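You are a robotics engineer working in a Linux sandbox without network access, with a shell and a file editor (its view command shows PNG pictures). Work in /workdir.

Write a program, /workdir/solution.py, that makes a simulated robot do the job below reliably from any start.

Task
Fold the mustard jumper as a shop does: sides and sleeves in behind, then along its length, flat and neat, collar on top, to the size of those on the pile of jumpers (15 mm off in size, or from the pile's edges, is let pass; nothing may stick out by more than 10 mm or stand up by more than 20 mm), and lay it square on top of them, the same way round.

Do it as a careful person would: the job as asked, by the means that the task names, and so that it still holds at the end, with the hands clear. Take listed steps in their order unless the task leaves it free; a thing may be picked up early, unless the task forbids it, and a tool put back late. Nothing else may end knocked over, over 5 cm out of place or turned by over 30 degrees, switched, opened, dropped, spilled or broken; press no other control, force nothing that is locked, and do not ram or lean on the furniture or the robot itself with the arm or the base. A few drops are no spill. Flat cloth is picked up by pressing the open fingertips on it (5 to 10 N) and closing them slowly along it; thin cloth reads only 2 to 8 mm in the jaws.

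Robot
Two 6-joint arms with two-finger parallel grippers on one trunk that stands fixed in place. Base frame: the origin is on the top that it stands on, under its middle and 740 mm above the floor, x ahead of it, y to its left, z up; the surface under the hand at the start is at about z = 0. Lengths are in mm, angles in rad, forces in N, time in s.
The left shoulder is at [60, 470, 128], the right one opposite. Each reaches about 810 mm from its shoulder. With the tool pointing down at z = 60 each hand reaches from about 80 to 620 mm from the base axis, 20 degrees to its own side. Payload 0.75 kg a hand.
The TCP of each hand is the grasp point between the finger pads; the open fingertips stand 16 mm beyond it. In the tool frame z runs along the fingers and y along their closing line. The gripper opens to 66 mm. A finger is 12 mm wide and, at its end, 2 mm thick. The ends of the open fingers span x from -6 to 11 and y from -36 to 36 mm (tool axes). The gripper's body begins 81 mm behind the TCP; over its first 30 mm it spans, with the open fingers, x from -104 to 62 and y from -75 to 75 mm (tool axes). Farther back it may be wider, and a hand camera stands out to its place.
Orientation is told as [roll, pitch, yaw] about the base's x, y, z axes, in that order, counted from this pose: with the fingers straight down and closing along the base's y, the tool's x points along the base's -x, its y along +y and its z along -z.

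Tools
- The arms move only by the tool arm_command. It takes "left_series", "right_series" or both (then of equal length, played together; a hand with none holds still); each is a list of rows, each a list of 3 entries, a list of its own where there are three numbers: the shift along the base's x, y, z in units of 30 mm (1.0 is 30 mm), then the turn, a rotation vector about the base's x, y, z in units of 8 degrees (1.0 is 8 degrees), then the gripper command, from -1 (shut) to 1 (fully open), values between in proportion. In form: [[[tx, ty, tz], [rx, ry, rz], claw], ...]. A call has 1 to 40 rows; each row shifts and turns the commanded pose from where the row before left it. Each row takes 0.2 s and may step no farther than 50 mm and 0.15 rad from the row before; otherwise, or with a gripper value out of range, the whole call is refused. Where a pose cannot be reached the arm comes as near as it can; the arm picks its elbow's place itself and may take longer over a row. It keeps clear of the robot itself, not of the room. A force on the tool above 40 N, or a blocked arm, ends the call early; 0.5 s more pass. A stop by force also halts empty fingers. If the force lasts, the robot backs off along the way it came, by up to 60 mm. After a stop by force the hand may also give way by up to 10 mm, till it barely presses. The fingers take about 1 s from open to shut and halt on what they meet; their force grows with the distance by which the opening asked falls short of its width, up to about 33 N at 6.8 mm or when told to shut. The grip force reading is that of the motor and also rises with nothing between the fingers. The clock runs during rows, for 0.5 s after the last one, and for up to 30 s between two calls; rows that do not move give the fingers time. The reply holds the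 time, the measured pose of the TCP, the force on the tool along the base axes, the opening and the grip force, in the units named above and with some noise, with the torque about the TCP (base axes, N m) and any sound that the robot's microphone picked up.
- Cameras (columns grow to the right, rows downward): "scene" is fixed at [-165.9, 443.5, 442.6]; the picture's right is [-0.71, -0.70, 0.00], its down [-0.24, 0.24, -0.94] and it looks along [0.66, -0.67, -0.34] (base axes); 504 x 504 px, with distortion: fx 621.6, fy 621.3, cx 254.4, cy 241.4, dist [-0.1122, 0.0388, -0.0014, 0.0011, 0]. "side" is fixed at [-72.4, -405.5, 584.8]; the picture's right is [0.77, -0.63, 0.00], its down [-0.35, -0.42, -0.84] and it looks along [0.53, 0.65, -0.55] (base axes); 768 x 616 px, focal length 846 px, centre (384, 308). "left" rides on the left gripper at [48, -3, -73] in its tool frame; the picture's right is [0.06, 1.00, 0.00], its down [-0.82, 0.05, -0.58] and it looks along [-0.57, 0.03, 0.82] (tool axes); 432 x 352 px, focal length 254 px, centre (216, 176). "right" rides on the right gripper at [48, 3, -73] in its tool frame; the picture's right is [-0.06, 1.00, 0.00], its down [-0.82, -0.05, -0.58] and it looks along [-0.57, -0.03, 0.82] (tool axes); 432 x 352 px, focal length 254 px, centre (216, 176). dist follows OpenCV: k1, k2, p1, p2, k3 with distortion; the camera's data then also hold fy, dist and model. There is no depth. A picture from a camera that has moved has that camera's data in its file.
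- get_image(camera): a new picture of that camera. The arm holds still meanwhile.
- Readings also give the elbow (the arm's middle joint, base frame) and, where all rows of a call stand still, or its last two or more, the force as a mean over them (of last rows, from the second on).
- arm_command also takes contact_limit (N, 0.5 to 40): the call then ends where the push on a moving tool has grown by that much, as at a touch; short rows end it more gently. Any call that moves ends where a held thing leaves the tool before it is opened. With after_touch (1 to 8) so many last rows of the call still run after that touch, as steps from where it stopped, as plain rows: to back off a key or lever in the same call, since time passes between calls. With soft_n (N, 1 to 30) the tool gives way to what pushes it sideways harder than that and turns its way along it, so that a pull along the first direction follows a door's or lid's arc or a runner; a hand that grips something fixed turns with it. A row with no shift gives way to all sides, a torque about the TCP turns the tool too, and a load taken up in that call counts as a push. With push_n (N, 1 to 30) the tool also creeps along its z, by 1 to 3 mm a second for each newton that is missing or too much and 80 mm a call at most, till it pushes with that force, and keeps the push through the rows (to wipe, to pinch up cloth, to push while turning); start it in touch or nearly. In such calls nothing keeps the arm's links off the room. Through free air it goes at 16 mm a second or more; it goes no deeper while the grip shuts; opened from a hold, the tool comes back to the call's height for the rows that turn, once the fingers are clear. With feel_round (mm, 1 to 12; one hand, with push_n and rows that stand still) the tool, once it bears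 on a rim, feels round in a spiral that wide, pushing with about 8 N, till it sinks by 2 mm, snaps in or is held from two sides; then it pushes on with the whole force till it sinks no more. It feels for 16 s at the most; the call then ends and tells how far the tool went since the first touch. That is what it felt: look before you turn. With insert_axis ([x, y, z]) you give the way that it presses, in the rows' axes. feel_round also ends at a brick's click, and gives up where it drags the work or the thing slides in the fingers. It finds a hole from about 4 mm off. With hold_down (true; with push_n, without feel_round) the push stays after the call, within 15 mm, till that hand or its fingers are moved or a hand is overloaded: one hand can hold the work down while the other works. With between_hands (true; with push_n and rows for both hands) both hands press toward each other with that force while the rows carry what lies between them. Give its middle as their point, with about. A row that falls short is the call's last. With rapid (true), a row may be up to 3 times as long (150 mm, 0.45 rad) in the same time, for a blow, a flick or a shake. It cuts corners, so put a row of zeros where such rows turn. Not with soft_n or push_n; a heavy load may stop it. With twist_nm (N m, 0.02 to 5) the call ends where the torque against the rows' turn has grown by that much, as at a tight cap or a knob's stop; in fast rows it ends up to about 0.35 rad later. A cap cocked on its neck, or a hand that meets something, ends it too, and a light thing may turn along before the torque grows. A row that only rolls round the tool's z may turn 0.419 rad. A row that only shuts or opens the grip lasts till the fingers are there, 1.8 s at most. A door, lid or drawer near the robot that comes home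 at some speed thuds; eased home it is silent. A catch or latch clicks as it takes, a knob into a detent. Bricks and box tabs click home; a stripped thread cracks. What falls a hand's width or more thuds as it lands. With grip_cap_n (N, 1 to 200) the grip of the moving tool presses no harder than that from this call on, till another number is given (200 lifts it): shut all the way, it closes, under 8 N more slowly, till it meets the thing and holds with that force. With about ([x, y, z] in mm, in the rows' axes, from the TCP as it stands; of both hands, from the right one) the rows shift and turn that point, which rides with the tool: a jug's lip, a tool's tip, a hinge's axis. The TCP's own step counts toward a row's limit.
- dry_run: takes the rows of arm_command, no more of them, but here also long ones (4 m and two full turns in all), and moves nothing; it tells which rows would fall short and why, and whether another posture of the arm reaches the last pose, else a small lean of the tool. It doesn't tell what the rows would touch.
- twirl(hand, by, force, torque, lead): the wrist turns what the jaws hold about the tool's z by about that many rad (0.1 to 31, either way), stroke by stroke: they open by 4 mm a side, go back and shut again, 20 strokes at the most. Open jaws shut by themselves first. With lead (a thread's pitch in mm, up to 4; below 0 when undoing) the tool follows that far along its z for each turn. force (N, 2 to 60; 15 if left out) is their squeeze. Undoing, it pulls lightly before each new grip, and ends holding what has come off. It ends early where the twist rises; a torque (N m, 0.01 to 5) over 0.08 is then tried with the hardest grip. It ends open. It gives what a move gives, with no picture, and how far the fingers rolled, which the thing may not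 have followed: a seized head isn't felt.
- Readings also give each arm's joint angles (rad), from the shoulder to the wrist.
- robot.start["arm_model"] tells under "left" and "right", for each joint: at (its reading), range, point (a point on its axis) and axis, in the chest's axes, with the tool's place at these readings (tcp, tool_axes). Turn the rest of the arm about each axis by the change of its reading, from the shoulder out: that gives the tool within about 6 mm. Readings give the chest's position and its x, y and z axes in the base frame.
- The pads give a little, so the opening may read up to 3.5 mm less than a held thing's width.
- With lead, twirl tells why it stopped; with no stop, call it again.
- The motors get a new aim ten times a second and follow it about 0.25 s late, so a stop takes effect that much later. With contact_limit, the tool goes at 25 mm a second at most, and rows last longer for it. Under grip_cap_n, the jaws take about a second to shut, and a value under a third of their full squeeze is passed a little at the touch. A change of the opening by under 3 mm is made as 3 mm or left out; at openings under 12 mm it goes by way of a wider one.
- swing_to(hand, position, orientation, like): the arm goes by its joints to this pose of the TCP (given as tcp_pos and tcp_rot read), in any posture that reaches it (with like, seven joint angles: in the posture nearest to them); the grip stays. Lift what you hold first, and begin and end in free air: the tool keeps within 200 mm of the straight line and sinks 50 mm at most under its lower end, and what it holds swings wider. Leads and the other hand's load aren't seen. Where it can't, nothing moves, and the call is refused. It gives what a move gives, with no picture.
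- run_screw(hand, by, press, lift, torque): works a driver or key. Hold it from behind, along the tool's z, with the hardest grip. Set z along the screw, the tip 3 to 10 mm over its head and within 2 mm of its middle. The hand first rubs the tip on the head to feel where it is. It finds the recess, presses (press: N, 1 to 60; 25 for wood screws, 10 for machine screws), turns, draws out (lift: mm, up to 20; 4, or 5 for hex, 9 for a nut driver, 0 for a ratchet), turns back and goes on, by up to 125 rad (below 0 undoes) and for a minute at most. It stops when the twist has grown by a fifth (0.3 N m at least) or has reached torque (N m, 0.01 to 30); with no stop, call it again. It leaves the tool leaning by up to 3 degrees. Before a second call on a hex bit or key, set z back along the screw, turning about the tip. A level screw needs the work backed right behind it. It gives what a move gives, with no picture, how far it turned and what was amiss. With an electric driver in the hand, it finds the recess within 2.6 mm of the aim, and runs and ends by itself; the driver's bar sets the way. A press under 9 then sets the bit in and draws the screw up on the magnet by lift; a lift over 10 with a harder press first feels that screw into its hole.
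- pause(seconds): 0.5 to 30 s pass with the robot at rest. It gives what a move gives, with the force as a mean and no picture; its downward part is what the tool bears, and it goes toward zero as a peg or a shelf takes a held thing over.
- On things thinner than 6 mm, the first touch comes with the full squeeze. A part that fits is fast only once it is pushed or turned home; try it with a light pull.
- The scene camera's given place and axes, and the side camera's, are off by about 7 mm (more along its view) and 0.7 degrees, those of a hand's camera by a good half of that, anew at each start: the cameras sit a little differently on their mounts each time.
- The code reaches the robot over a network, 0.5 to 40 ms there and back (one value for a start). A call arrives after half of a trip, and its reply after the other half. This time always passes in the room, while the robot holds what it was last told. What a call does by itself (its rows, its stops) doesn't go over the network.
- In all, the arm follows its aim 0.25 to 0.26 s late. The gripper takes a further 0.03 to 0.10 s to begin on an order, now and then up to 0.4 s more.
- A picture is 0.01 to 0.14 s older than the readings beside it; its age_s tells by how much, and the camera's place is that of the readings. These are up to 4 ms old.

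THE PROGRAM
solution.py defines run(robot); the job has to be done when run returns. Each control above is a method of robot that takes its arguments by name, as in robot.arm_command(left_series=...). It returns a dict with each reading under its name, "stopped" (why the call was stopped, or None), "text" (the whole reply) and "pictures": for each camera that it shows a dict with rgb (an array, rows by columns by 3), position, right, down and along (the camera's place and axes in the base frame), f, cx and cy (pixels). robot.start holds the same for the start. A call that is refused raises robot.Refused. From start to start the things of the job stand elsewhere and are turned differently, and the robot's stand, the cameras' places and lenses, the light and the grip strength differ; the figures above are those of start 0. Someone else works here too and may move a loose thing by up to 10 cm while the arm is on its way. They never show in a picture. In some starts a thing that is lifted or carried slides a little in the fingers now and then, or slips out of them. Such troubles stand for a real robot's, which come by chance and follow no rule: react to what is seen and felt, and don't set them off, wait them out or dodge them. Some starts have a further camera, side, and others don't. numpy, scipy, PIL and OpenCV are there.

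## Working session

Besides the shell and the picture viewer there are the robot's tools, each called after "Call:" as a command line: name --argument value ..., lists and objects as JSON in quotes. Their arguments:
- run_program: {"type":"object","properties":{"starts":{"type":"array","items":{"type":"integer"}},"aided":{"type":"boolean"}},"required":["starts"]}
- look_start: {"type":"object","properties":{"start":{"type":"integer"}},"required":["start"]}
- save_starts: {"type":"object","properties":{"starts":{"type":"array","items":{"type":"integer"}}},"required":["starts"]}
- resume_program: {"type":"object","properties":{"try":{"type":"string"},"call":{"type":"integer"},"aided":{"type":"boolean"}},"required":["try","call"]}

Start 0 reads:
t: 0.0
left_tcp_pos: [335.3, 114.6, 205.9]
left_tcp_rot: [0.012, 0.009, 0.0]
left_force: [0.1, -0.7, 0.7]
left_moment: [0.0, 0.02, 0.01]
left_finger_gap: 66.0
left_gripper_force: 0.1
left_joint angles: [0.911, 0.326, 0.0, 1.201, 0.0, 1.628, 0.911]
left_elbow: [152.8, 349.0, 393.1]
right_tcp_pos: [336.6, -108.8, 206.6]
right_tcp_rot: [-0.011, 0.009, 0.002]
right_force: [-0.6, -0.9, -0.4]
right_moment: [0.03, -0.05, -0.01]
right_finger_gap: 66.0
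right_gripper_force: 0.1
right_joint angles: [0.916, 0.347, 0.0, 1.169, 0.0, 1.639, 0.915]
right_elbow: [155.8, -345.0, 389.8]
chest position: [-0.0, 0.1, 127.9]
chest axes: [[1.0, 0.0, 0.0], [0.0, 1.0, 0.0], [0.0, 0.0, 1.0]]
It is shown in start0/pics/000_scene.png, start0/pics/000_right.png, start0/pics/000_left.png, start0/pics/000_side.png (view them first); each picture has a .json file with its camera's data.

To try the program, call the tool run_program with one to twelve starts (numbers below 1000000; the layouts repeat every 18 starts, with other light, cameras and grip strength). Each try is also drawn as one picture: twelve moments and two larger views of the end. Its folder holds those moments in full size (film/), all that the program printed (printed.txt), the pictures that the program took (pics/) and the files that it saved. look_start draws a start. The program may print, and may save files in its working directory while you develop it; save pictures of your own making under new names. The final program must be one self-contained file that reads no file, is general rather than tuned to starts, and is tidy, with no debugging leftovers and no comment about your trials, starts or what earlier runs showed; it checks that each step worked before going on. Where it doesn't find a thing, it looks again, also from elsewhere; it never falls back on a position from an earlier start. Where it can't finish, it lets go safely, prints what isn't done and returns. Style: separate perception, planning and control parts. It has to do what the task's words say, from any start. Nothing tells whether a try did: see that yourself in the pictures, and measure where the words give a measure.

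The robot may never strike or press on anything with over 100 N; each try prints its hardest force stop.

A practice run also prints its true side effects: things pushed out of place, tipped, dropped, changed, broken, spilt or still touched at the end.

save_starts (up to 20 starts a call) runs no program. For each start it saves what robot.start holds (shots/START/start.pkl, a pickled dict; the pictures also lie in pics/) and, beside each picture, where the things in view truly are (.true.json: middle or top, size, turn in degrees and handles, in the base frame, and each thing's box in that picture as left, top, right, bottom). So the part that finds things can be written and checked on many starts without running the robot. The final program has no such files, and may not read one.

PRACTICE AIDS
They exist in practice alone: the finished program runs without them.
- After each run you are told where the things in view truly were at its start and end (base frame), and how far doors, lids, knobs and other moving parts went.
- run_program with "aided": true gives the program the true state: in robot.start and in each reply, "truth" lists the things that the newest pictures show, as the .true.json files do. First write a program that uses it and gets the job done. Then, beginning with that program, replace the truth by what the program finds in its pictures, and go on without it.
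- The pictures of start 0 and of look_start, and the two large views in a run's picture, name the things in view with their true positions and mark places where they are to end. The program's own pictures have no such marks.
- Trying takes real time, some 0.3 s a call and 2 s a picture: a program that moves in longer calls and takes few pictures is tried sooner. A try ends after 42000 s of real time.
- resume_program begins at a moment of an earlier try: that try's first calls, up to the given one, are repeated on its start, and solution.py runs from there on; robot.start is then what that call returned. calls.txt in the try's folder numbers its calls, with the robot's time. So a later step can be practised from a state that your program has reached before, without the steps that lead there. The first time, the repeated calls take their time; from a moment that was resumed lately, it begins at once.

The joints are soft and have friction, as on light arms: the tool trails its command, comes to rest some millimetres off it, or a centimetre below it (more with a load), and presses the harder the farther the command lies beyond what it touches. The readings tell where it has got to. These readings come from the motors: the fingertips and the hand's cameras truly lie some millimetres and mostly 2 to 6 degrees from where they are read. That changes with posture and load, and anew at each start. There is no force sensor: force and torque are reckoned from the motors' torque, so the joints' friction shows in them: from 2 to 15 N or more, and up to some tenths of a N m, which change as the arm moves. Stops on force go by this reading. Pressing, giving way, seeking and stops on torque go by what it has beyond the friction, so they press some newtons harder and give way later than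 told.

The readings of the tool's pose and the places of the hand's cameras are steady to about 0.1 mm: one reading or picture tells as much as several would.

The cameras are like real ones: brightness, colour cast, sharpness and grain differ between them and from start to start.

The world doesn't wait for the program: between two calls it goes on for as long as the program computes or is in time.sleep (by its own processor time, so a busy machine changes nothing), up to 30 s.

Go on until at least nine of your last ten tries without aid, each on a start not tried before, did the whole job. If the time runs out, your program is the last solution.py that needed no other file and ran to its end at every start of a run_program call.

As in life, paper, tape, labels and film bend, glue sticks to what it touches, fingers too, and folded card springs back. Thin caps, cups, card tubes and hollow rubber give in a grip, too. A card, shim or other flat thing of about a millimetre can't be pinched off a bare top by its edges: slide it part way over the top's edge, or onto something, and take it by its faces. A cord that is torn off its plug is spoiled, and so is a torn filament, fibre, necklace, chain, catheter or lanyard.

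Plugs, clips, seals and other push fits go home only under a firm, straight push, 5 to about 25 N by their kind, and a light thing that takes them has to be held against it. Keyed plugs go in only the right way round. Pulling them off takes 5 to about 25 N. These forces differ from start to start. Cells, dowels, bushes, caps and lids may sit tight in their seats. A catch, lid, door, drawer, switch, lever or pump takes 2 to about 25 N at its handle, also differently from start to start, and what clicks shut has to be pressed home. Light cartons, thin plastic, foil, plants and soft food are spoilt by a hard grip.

```bash
cd /workdir; ls -laR . | head -50; cat start0/pics/*.json; nproc; python3 -V
```

```text
.:
total 16
drwxr-xr-x  4 agent agent 4096 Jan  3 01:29 .
drwxr-xr-x 22 root  root  4096 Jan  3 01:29 ..
drwxr-xr-x  2 agent agent 4096 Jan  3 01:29 pics
drwxr-xr-x  3 agent agent 4096 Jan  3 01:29 start0

./pics:
total 8
drwxr-xr-x 2 agent agent 4096 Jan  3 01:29 .
drwxr-xr-x 4 agent agent 4096 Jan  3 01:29 ..

./start0:
total 12
drwxr-xr-x 3 agent agent 4096 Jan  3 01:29 .
drwxr-xr-x 4 agent agent 4096 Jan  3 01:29 ..
drwxr-xr-x 2 agent agent 4096 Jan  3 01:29 pics

./start0/pics:
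total 1284
drwxr-xr-x 2 agent agent   4096 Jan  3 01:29 .
drwxr-xr-x 3 agent agent   4096 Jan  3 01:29 ..
-rw-r--r-- 1 agent agent    194 Jan  1  1970 000_left.json
-rw-r--r-- 1 agent agent 177116 Jan  1  1970 000_left.png
-rw-r--r-- 1 agent agent    198 Jan  1  1970 000_right.json
-rw-r--r-- 1 agent agent 166800 Jan  1  1970 000_right.png
-rw-r--r-- 1 agent agent    274 Jan  1  1970 000_scene.json
-rw-r--r-- 1 agent agent 369470 Jan  1  1970 000_scene.png
-rw-r--r-- 1 agent agent    195 Jan  1  1970 000_side.json
-rw-r--r-- 1 agent agent 565680 Jan  1  1970 000_side.png
{"position": [287.8, 112.3, 280.0], "right": [-0.0605, 0.9981, 0.0109], "down": [0.822, 0.0436, 0.5677], "along": [0.5662, 0.0434, -0.8231], "f": 253.7, "cx": 216.0, "cy": 176.0, "age_s": 0.013}{"position": [290.1, -106.1, 280.8], "right": [0.0576, 0.9982, -0.0129], "down": [0.8219, -0.0401, 0.5683], "along": [0.5668, -0.0433, -0.8227], "f": 253.7, "cx": 216.0, "cy": 176.0, "age_s": 0.036}{"position": [-165.9, 443.5, 442.6], "right": [-0.714, -0.7001, 0.0], "down": [-0.2402, 0.245, -0.9393], "along": [0.6576, -0.6707, -0.3431], "f": 621.6, "cx": 254.4, "cy": 241.4, "fy": 621.3, "dist": [-0.1122, 0.0388, -0.0014, 0.0011, 0], "model": "radial", "age_s": 0.033}{"position": [-72.4, -405.5, 584.8], "right": [0.7745, -0.6325, 0.0], "down": [-0.3452, -0.4226, -0.838], "along": [0.5301, 0.6491, -0.5457], "f": 846.2, "cx": 384.0, "cy": 308.0, "age_s": 0.038}2
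Python 3.13.15
```

View /workdir/start0/pics/000_scene.png

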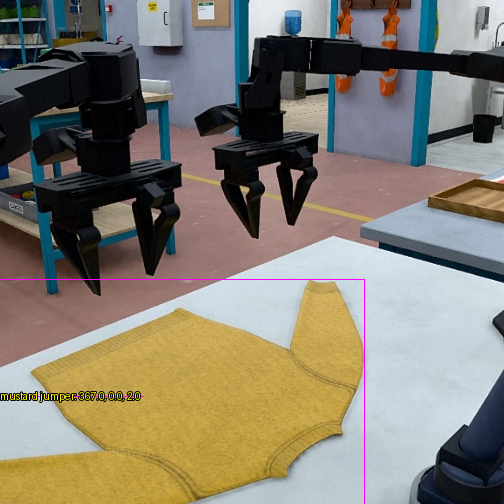

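View /workdir/start0/pics/000_side.png

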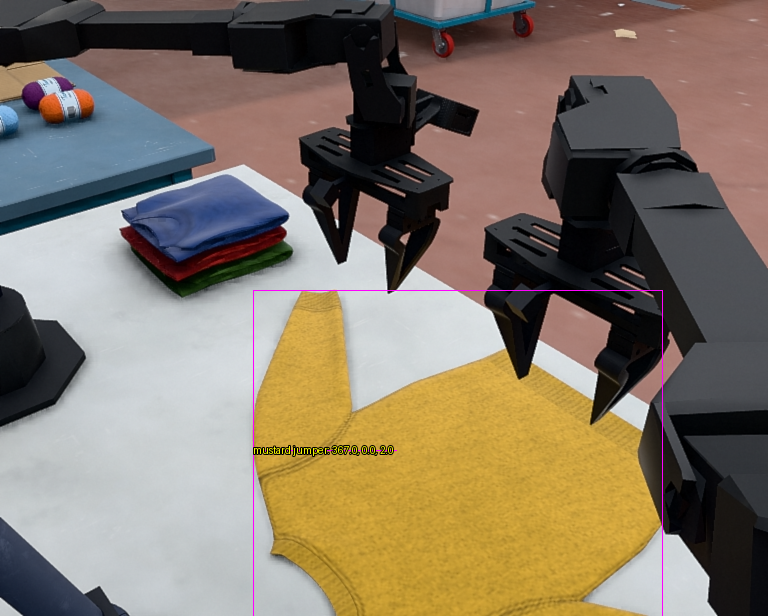

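View /workdir/start0/pics/000_left.png

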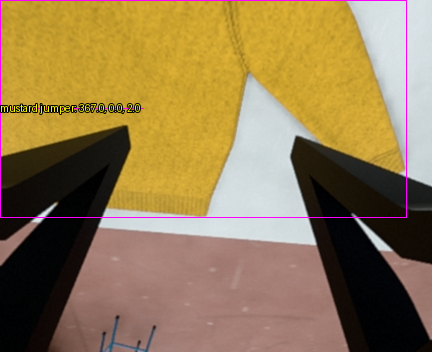

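View /workdir/start0/pics/000_right.png

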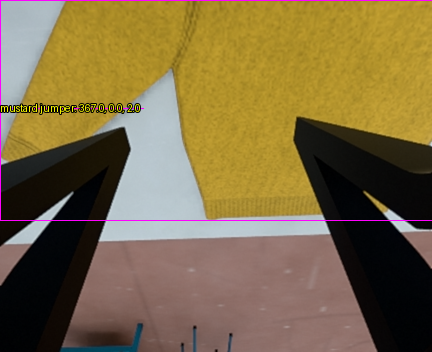

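Call:
save_starts --starts '[0,1,2,3,4,5,6,7,8,9,10,11,12,13,14,15,16,17]'

```text
shots/0: start.pkl, pics/000_scene.true.json, pics/000_right.true.json, pics/000_left.true.json, pics/000_side.true.json
shots/1: start.pkl, pics/000_scene.true.json, pics/000_right.true.json, pics/000_left.true.json, pics/000_side.true.json
shots/2: start.pkl, pics/000_scene.true.json, pics/000_right.true.json, pics/000_left.true.json, pics/000_side.true.json
shots/3: start.pkl, pics/000_scene.true.json, pics/000_right.true.json, pics/000_left.true.json, pics/000_side.true.json
shots/4: start.pkl, pics/000_scene.true.json, pics/000_right.true.json, pics/000_left.true.json, pics/000_side.true.json
shots/5: start.pkl, pics/000_scene.true.json, pics/000_right.true.json, pics/000_left.true.json, pics/000_side.true.json
shots/6: start.pkl, pics/000_scene.true.json, pics/000_right.true.json, pics/000_left.true.json, pics/000_side.true.json
shots/7: start.pkl, pics/000_scene.true.json, pics/000_right.true.json, pics/000_left.true.json, pics/000_side.true.json
shots/8: start.pkl, pics/000_scene.true.json, pics/000_right.true.json, pics/000_left.true.json, pics/000_side.true.json
shots/9: start.pkl, pics/000_scene.true.json, pics/000_right.true.json, pics/000_left.true.json, pics/000_side.true.json
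shots/10: start.pkl, pics/000_scene.true.json, pics/000_right.true.json, pics/000_left.true.json, pics/000_side.true.json
shots/11: start.pkl, pics/000_scene.true.json, pics/000_right.true.json, pics/000_left.true.json, pics/000_side.true.json
shots/12: start.pkl, pics/000_scene.true.json, pics/000_right.true.json, pics/000_left.true.json, pics/000_side.true.json
shots/13: start.pkl, pics/000_scene.true.json, pics/000_right.true.json, pics/000_left.true.json, pics/000_side.true.json
shots/14: start.pkl, pics/000_scene.true.json, pics/000_right.true.json, pics/000_left.true.json, pics/000_side.true.json
shots/15: start.pkl, pics/000_scene.true.json, pics/000_right.true.json, pics/000_left.true.json, pics/000_side.true.json
shots/16: start.pkl, pics/000_scene.true.json, pics/000_right.true.json, pics/000_left.true.json, pics/000_side.true.json
shots/17: start.pkl, pics/000_scene.true.json, pics/000_right.true.json, pics/000_left.true.json, pics/000_side.true.json
```

Call:
look_start --start 1

```text
t: 0.0
left_tcp_pos: [318.5, 156.0, 243.2]
left_tcp_rot: [0.01, 0.007, 0.0]
left_force: [0.0, -0.7, 0.0]
left_moment: [0.02, 0.02, 0.01]
left_finger_gap: 66.0
left_gripper_force: 0.1
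left_joint angles: [0.883, 0.175, 0.0, 1.295, 0.0, 1.684, 0.881]
left_elbow: [130.9, 384.0, 413.0]
right_tcp_pos: [326.3, -139.1, 253.9]
right_tcp_rot: [-0.01, 0.009, 0.0]
right_force: [1.0, 0.0, 0.2]
right_moment: [-0.02, 0.0, 0.02]
right_finger_gap: 66.0
right_gripper_force: 0.0
right_joint angles: [0.894, 0.248, 0.0, 1.157, 0.0, 1.751, 0.892]
right_elbow: [142.0, -367.9, 403.9]
chest position: [0.1, 0.0, 127.9]
chest axes: [[1.0, 0.0, 0.0], [0.0, 1.0, 0.0], [0.0, 0.0, 1.0]]
pictures: runs/002_start1/pics/000_scene.png, runs/002_start1/pics/000_right.png, runs/002_start1/pics/000_left.png, runs/002_start1/pics/000_side.png
```

```bash
cd /workdir; ls shots/0 shots/0/pics; for f in shots/0/pics/*.true.json; do echo $f; cat $f; echo; done; python3 -c "
import pickle
d=pickle.load(open('shots/0/start.pkl','rb'))
for k,v in d.items():
    if k=='pictures':
        for c,p in v.items(): print(c,{a:(b if a!='rgb' else b.shape) for a,b in p.items()})
    else: print(k,v)
"
```

```text
shots/0:
pics
start.pkl

shots/0/pics:
000_left.json
000_left.png
000_left.true.json
000_right.json
000_right.png
000_right.true.json
000_scene.json
000_scene.png
000_scene.true.json
000_side.json
000_side.png
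000_side.true.json
shots/0/pics/000_left.true.json
{"time_s": 0.0, "things": [{"name": "mustard jumper", "centre": [367.0, 0.0, 2.0], "corners": [[468.0, 354.0, 2.0], [282.0, 247.0, 1.0], [282.0, -247.0, 1.0], [468.0, -354.0, 2.0]], "top_z": 10.0, "own_corners": [[468.0, 353.0, 6.0], [468.0, -353.0, 6.0], [225.0, -164.0, 1.0], [225.0, 164.0, 1.0]], "lies_open": 1.0, "neck": [184.0, 0.0, 2.0], "box": [0, 0, 406, 217]}]}
shots/0/pics/000_right.true.json
{"time_s": 0.0, "things": [{"name": "mustard jumper", "centre": [367.0, 0.0, 2.0], "corners": [[468.0, 354.0, 2.0], [282.0, 247.0, 1.0], [282.0, -247.0, 1.0], [468.0, -354.0, 2.0]], "top_z": 10.0, "own_corners": [[468.0, 353.0, 6.0], [468.0, -353.0, 6.0], [225.0, -164.0, 1.0], [225.0, 164.0, 1.0]], "lies_open": 1.0, "neck": [184.0, 0.0, 2.0], "box": [0, 0, 432, 220]}]}
shots/0/pics/000_scene.true.json
{"time_s": 0.0, "things": [{"name": "mustard jumper", "centre": [367.0, 0.0, 2.0], "corners": [[468.0, 354.0, 2.0], [282.0, 247.0, 1.0], [282.0, -247.0, 1.0], [468.0, -354.0, 2.0]], "top_z": 10.0, "own_corners": [[468.0, 353.0, 6.0], [468.0, -353.0, 6.0], [225.0, -164.0, 1.0], [225.0, 164.0, 1.0]], "lies_open": 1.0, "neck": [184.0, 0.0, 2.0], "box": [-15, 279, 364, 510]}]}
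shots/0/pics/000_side.true.json
{"time_s": 0.0, "things": [{"name": "mustard jumper", "centre": [367.0, 0.0, 2.0], "corners": [[468.0, 354.0, 2.0], [282.0, 247.0, 1.0], [282.0, -247.0, 1.0], [468.0, -354.0, 2.0]], "top_z": 10.0, "own_corners": [[468.0, 353.0, 6.0], [468.0, -353.0, 6.0], [225.0, -164.0, 1.0], [225.0, 164.0, 1.0]], "lies_open": 1.0, "neck": [184.0, 0.0, 2.0], "box": [253, 290, 662, 616]}]}
stopped None
text t: 0.0
left_tcp_pos: [335.3, 114.6, 205.9]
left_tcp_rot: [0.012, 0.009, 0.0]
left_force: [0.1, -0.7, 0.7]
left_moment: [0.0, 0.02, 0.01]
left_finger_gap: 66.0
left_gripper_force: 0.1
left_joint angles: [0.911, 0.326, 0.0, 1.201, 0.0, 1.628, 0.911]
left_elbow: [152.8, 349.0, 393.1]
right_tcp_pos: [336.6, -108.8, 206.6]
right_tcp_rot: [-0.011, 0.009, 0.002]
right_force: [-0.6, -0.9, -0.4]
right_moment: [0.03, -0.05, -0.01]
right_finger_gap: 66.0
right_gripper_force: 0.1
right_joint angles: [0.916, 0.347, 0.0, 1.169, 0.0, 1.639, 0.915]
right_elbow: [155.8, -345.0, 389.8]
chest position: [-0.0, 0.1, 127.9]
chest axes: [[1.0, 0.0, 0.0], [0.0, 1.0, 0.0], [0.0, 0.0, 1.0]]
t 0.0
left_tcp_pos [335.3, 114.6, 205.9]
left_tcp_rot [0.012, 0.009, 0.0]
left_force [0.1, -0.7, 0.7]
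left_moment [0.0, 0.02, 0.01]
left_finger_gap 66.0
left_gripper_force 0.1
left_joint angles [0.911, 0.326, 0.0, 1.201, 0.0, 1.628, 0.911]
left_elbow [152.8, 349.0, 393.1]
right_tcp_pos [336.6, -108.8, 206.6]
right_tcp_rot [-0.011, 0.009, 0.002]
right_force [-0.6, -0.9, -0.4]
right_moment [0.03, -0.05, -0.01]
right_finger_gap 66.0
right_gripper_force 0.1
right_joint angles [0.916, 0.347, 0.0, 1.169, 0.0, 1.639, 0.915]
right_elbow [155.8, -345.0, 389.8]
chest position [-0.0, 0.1, 127.9]
chest axes [[1.0, 0.0, 0.0], [0.0, 1.0, 0.0], [0.0, 0.0, 1.0]]
scene {'position': array([-165.9,  443.5,  442.6]), 'right': array([-0.714 , -0.7001,  0.    ]), 'down': array([-0.2402,  0.245 , -0.9393]), 'along': array([ 0.6576, -0.6707, -0.3431]), 'f': 621.6, 'cx': 254.4, 'cy': 241.4, 'fy': 621.3, 'dist': array([-0.1122,  0.0388, -0.0014,  0.0011,  0.    ]), 'model': 'radial', 'age_s': 0.033, 'rgb': (504, 504, 3)}
right {'position': array([ 290.1, -106.1,  280.8]), 'right': array([ 0.0576,  0.9982, -0.0129]), 'down': array([ 0.8219, -0.0401,  0.5683]), 'along': array([ 0.5668, -0.0433, -0.8227]), 'f': 253.7, 'cx': 216.0, 'cy': 176.0, 'age_s': 0.036, 'rgb': (352, 432, 3)}
left {'position': array([287.8, 112.3, 280. ]), 'right': array([-0.0605,  0.9981,  0.0109]), 'down': array([0.822 , 0.0436, 0.5677]), 'along': array([ 0.5662,  0.0434, -0.8231]), 'f': 253.7, 'cx': 216.0, 'cy': 176.0, 'age_s': 0.013, 'rgb': (352, 432, 3)}
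side {'position': array([ -72.4, -405.5,  584.8]), 'right': array([ 0.7745, -0.6325,  0.    ]), 'down': array([-0.3452, -0.4226, -0.838 ]), 'along': array([ 0.5301,  0.6491, -0.5457]), 'f': 846.2, 'cx': 384.0, 'cy': 308.0, 'age_s': 0.038, 'rgb': (616, 768, 3)}
arm_model {'left': {'at': [0.91193, 0.32673, 0.0, 1.20166, -0.00035, 1.62874, 0.91106], 'range': [[-3.05433, 3.05433], [-1.81514, 1.22173], [0.0, 0.0], [0.03491, 3.10669], [-3.05433, 3.05433], [-1.8326, 2.19911], [-3.05433, 3.05433]], 'point': [[60.0, 470.0, -48.0], [60.0, 470.0, 0.0], [60.0, 470.0, 0.0], [153.5, 349.3, 265.0], [275.8, 191.3, 273.5], [337.0, 112.3, 277.7], [336.0, 113.6, 173.0]], 'axis': [[0.0, 0.0, -1.0], [0.7907, 0.6122, 0.0], [0.0, 0.0, 0.0], [0.7907, 0.6122, 0.0], [-0.6117, 0.79, -0.0424], [0.7907, 0.6122, 0.0003], [0.0093, -0.0125, 0.9999]], 'slides': [False, False, False, False, False, False, False], 'tcp': [335.2, 114.8, 78.0], 'tool_axes': [[-1.0, 0.0, 0.0085], [0.0001, 0.9999, 0.0125], [-0.0085, 0.0125, -0.9999]]}, 'right': {'at': [0.91665, 0.34715, 0.0, 1.16867, 0.00052, 1.63921, 0.91473], 'range': [[-3.05433, 3.05433], [-1.81514, 1.22173], [0.0, 0.0], [0.03491, 3.10669], [-3.05433, 3.05433], [-1.8326, 2.19911], [-3.05433, 3.05433]], 'point': [[60.0, -470.0, -48.0], [60.0, -470.0, 0.0], [60.0, -470.0, 0.0], [156.2, -344.6, 261.9], [277.7, -186.1, 272.9], [338.5, -106.9, 278.4], [337.6, -108.0, 173.6]], 'axis': [[0.0, 0.0, 1.0], [-0.7935, 0.6085, 0.0], [0.0, 0.0, 0.0], [-0.7935, 0.6085, 0.0], [0.6076, 0.7923, 0.055], [-0.7935, 0.6085, 0.0006], [-0.0087, -0.0103, -0.9999]], 'slides': [False, False, False, False, False, False, False], 'tcp': [336.8, -108.9, 78.6], 'tool_axes': [[-1.0, -0.0011, 0.0079], [-0.0012, 0.9999, -0.0103], [-0.0079, -0.0103, -0.9999]]}}
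```

```bash
cd /workdir; python3 -c "
import pickle, numpy as np, cv2
for cam,sz in (('scene',(330,330)),('side',(330,265))):
  ims=[]
  for s in range(18):
    d=pickle.load(open(f'shots/{s}/start.pkl','rb'))
    p=d['pictures'].get(cam)
    im=cv2.resize(p['rgb'],sz,interpolation=cv2.INTER_AREA) if p else np.zeros((sz[1],sz[0],3),np.uint8)
    im=im.copy();cv2.putText(im,str(s),(5,20),0,0.7,(255,0,0),2)
    ims.append(im)
    if p: print(s,cam,p['position'],p['along'],p['f'],p['rgb'].shape)
  M=np.vstack([np.hstack(ims[i:i+6]) for i in range(0,18,6)])
  cv2.imwrite(f'/tmp/{cam}.png',M[:,:,::-1])
"
```

```text
0 scene [-165.9  443.5  442.6] [ 0.6576 -0.6707 -0.3431] 621.6 (504, 504, 3)
1 scene [ 724.2 -411.5  339.8] [-0.6915  0.6726 -0.2636] 616.0 (504, 504, 3)
2 scene [-103.9 -584.   400.3] [ 0.4451  0.8404 -0.3092] 621.6 (504, 504, 3)
3 scene [860.6 -72.9 387.6] [-0.9213  0.1552 -0.3565] 593.0 (504, 504, 3)
4 scene [ 653.2 -487.5  269.2] [-0.5344  0.8309 -0.1548] 597.9 (504, 504, 3)
5 scene [ 902.7 -103.9  443.2] [-0.8945  0.029  -0.4461] 621.6 (504, 504, 3)
6 scene [872.4  32.9 365.1] [-0.945  -0.0836 -0.3163] 601.4 (504, 504, 3)
7 scene [-85.8 526.5 344.7] [ 0.6183 -0.7592 -0.2035] 621.6 (504, 504, 3)
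8 scene [835.4  45.7 450.6] [-0.8973 -0.1142 -0.4265] 563.3 (504, 504, 3)
9 scene [819.6 170.2 441. ] [-0.8788 -0.233  -0.4165] 612.6 (504, 504, 3)
10 scene [898.3 137.7 291.2] [-0.9647 -0.1856 -0.1868] 596.0 (504, 504, 3)
11 scene [-209.1  482.1  408.4] [ 0.7418 -0.6115 -0.2753] 621.6 (504, 504, 3)
12 scene [-121.8 -457.4  404.3] [ 0.4782  0.8184 -0.3188] 621.6 (504, 504, 3)
13 scene [1197.7 -195.2  433.2] [-0.9307  0.2411 -0.2752] 621.6 (504, 504, 3)
14 scene [-257.2 -526.5  296.8] [ 0.7727  0.6131 -0.1645] 621.6 (504, 504, 3)
15 scene [ 820.5 -289.5  370.9] [-0.8513  0.4253 -0.3072] 621.6 (504, 504, 3)
16 scene [ 613.5 -524.2  271.8] [-0.4754  0.8652 -0.1597] 605.4 (504, 504, 3)
17 scene [909.1 -85.8 348.3] [-0.9232  0.2565 -0.2862] 598.5 (504, 504, 3)
0 side [ -72.4 -405.5  584.8] [ 0.5301  0.6491 -0.5457] 846.2 (616, 768, 3)
1 side [ -70.7 -336.3  643.9] [ 0.5706  0.5312 -0.6263] 846.2 (616, 768, 3)
2 side [ 32.3 337.8 721.1] [ 0.2857 -0.5846 -0.7594] 846.2 (616, 768, 3)
3 side [ 62.7 393.1 680.2] [ 0.3628 -0.6223 -0.6936] 846.2 (616, 768, 3)
4 side [627.7 255.7 704.9] [-0.4966 -0.362  -0.7889] 846.2 (616, 768, 3)
5 side [ 828.2 -465.9  950.5] [-0.5183  0.3705 -0.7708] 846.2 (616, 768, 3)
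6 side [ 879.6 -465.9  820. ] [-0.5992  0.4619 -0.6539] 846.2 (616, 768, 3)
7 side [1177.1  -91.3  661.1] [-0.8593  0.1054 -0.5005] 846.2 (616, 768, 3)
8 side [-144.6 -458.4  538.8] [ 0.5971  0.6383 -0.4858] 846.2 (616, 768, 3)
9 side [-174.3 -353.6  579.6] [ 0.6565  0.5332 -0.5335] 846.2 (616, 768, 3)
10 side [ -15.1 -398.   622. ] [ 0.4389  0.6484 -0.622 ] 846.2 (616, 768, 3)
11 side [713.4 -43.  669.2] [-0.618   0.2297 -0.7518] 827.8 (616, 768, 3)
12 side [-147.5  481.8  598.3] [ 0.5357 -0.6363 -0.5551] 846.2 (616, 768, 3)
13 side [-154.2 -364.   528.9] [ 0.6629  0.5675 -0.4884] 846.2 (616, 768, 3)
14 side [ 778.7 -577.7  904. ] [-0.5125  0.4724 -0.717 ] 846.2 (616, 768, 3)
15 side [956.9 129.1 871.7] [-0.6996 -0.1848 -0.6903] 846.2 (616, 768, 3)
16 side [805.7 200.3 600.7] [-0.7336 -0.2135 -0.6452] 846.2 (616, 768, 3)
17 side [912.6 492.8 859.9] [-0.6155 -0.4288 -0.6613] 846.2 (616, 768, 3)
```

View /tmp/scene.png

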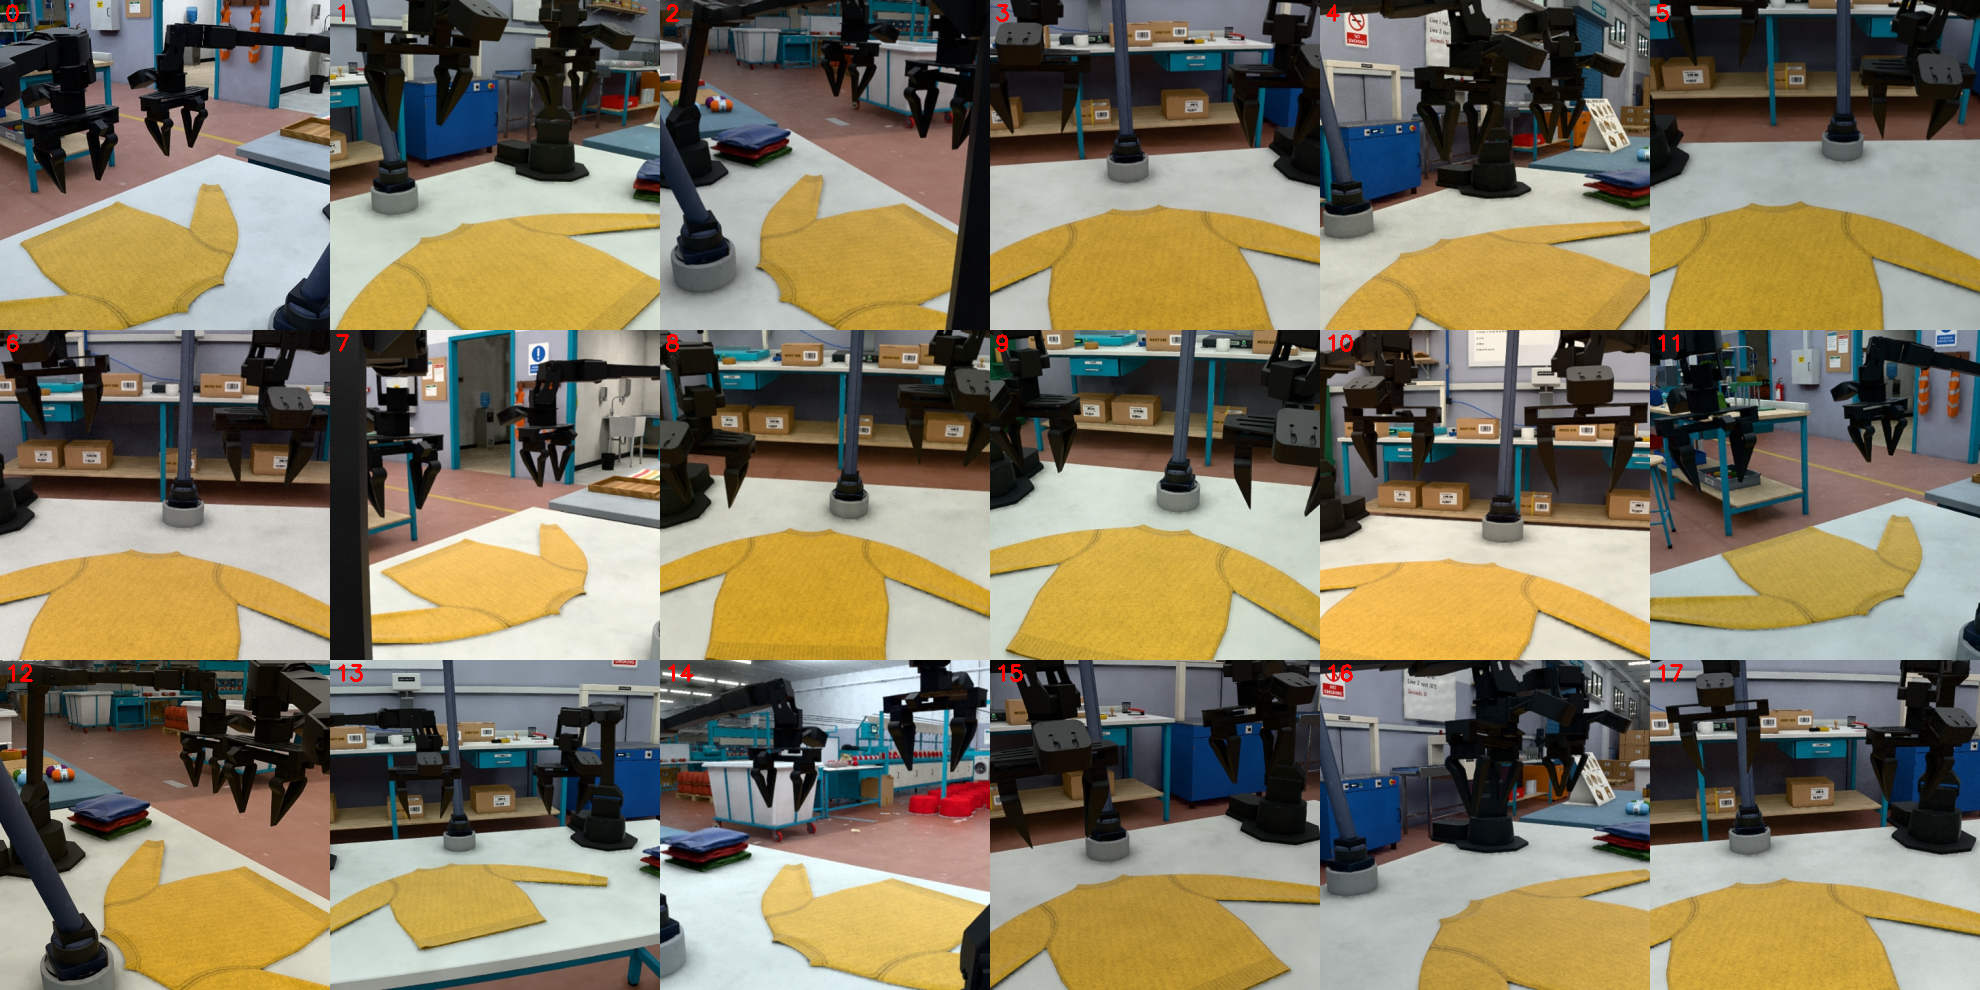

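View /tmp/side.png

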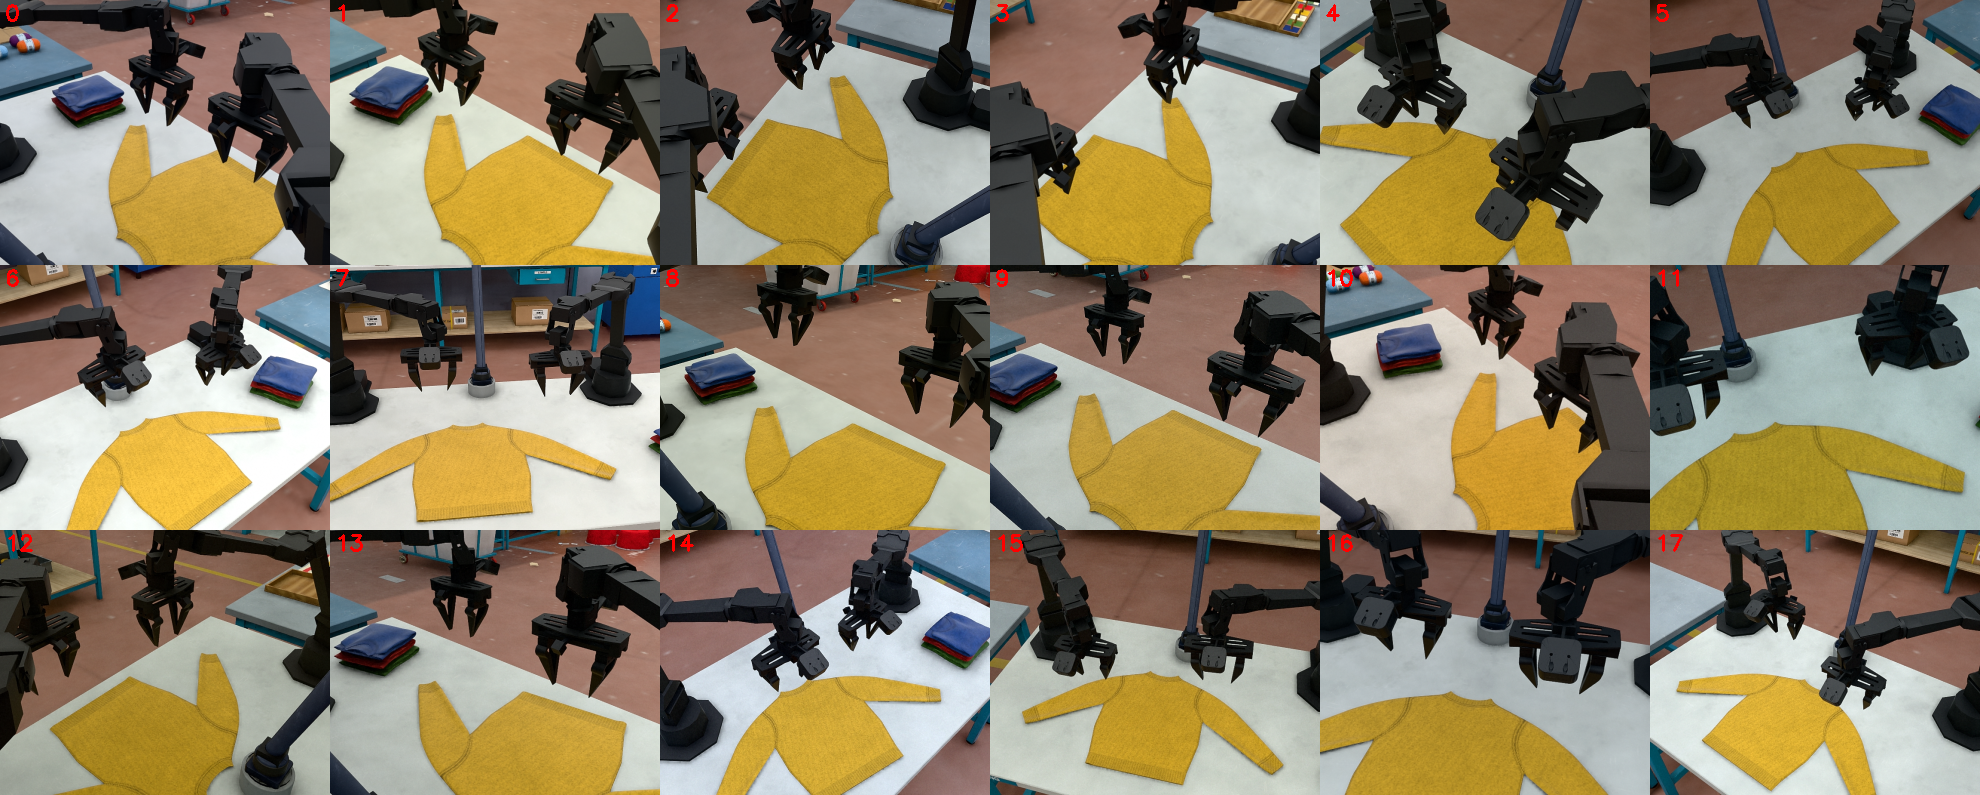

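```bash
cd /workdir; python3 -c "
import json,glob,pickle
for s in range(18):
    seen={}
    for f in glob.glob(f'shots/{s}/pics/*.true.json'):
        for t in json.load(open(f))['things']:
            t.pop('box');seen[t['name']]=t
    d=pickle.load(open(f'shots/{s}/start.pkl','rb'))
    print(s,d['left_tcp_pos'],d['right_tcp_pos'],d['arm_model']['left']['point'][1])
    for t in seen.values(): print('   ',t)
"
```

```text
0 [335.3, 114.6, 205.9] [336.6, -108.8, 206.6] [60.0, 470.0, 0.0]
    {'name': 'mustard jumper', 'centre': [367.0, 0.0, 2.0], 'corners': [[468.0, 354.0, 2.0], [282.0, 247.0, 1.0], [282.0, -247.0, 1.0], [468.0, -354.0, 2.0]], 'top_z': 10.0, 'own_corners': [[468.0, 353.0, 6.0], [468.0, -353.0, 6.0], [225.0, -164.0, 1.0], [225.0, 164.0, 1.0]], 'lies_open': 1.0, 'neck': [184.0, 0.0, 2.0]}Traceback (most recent call last):
  File "<string>", line 7, in <module>
    t.pop('box');seen[t['name']]=t
    ~~~~~^^^^^^^
KeyError: 'box'
```

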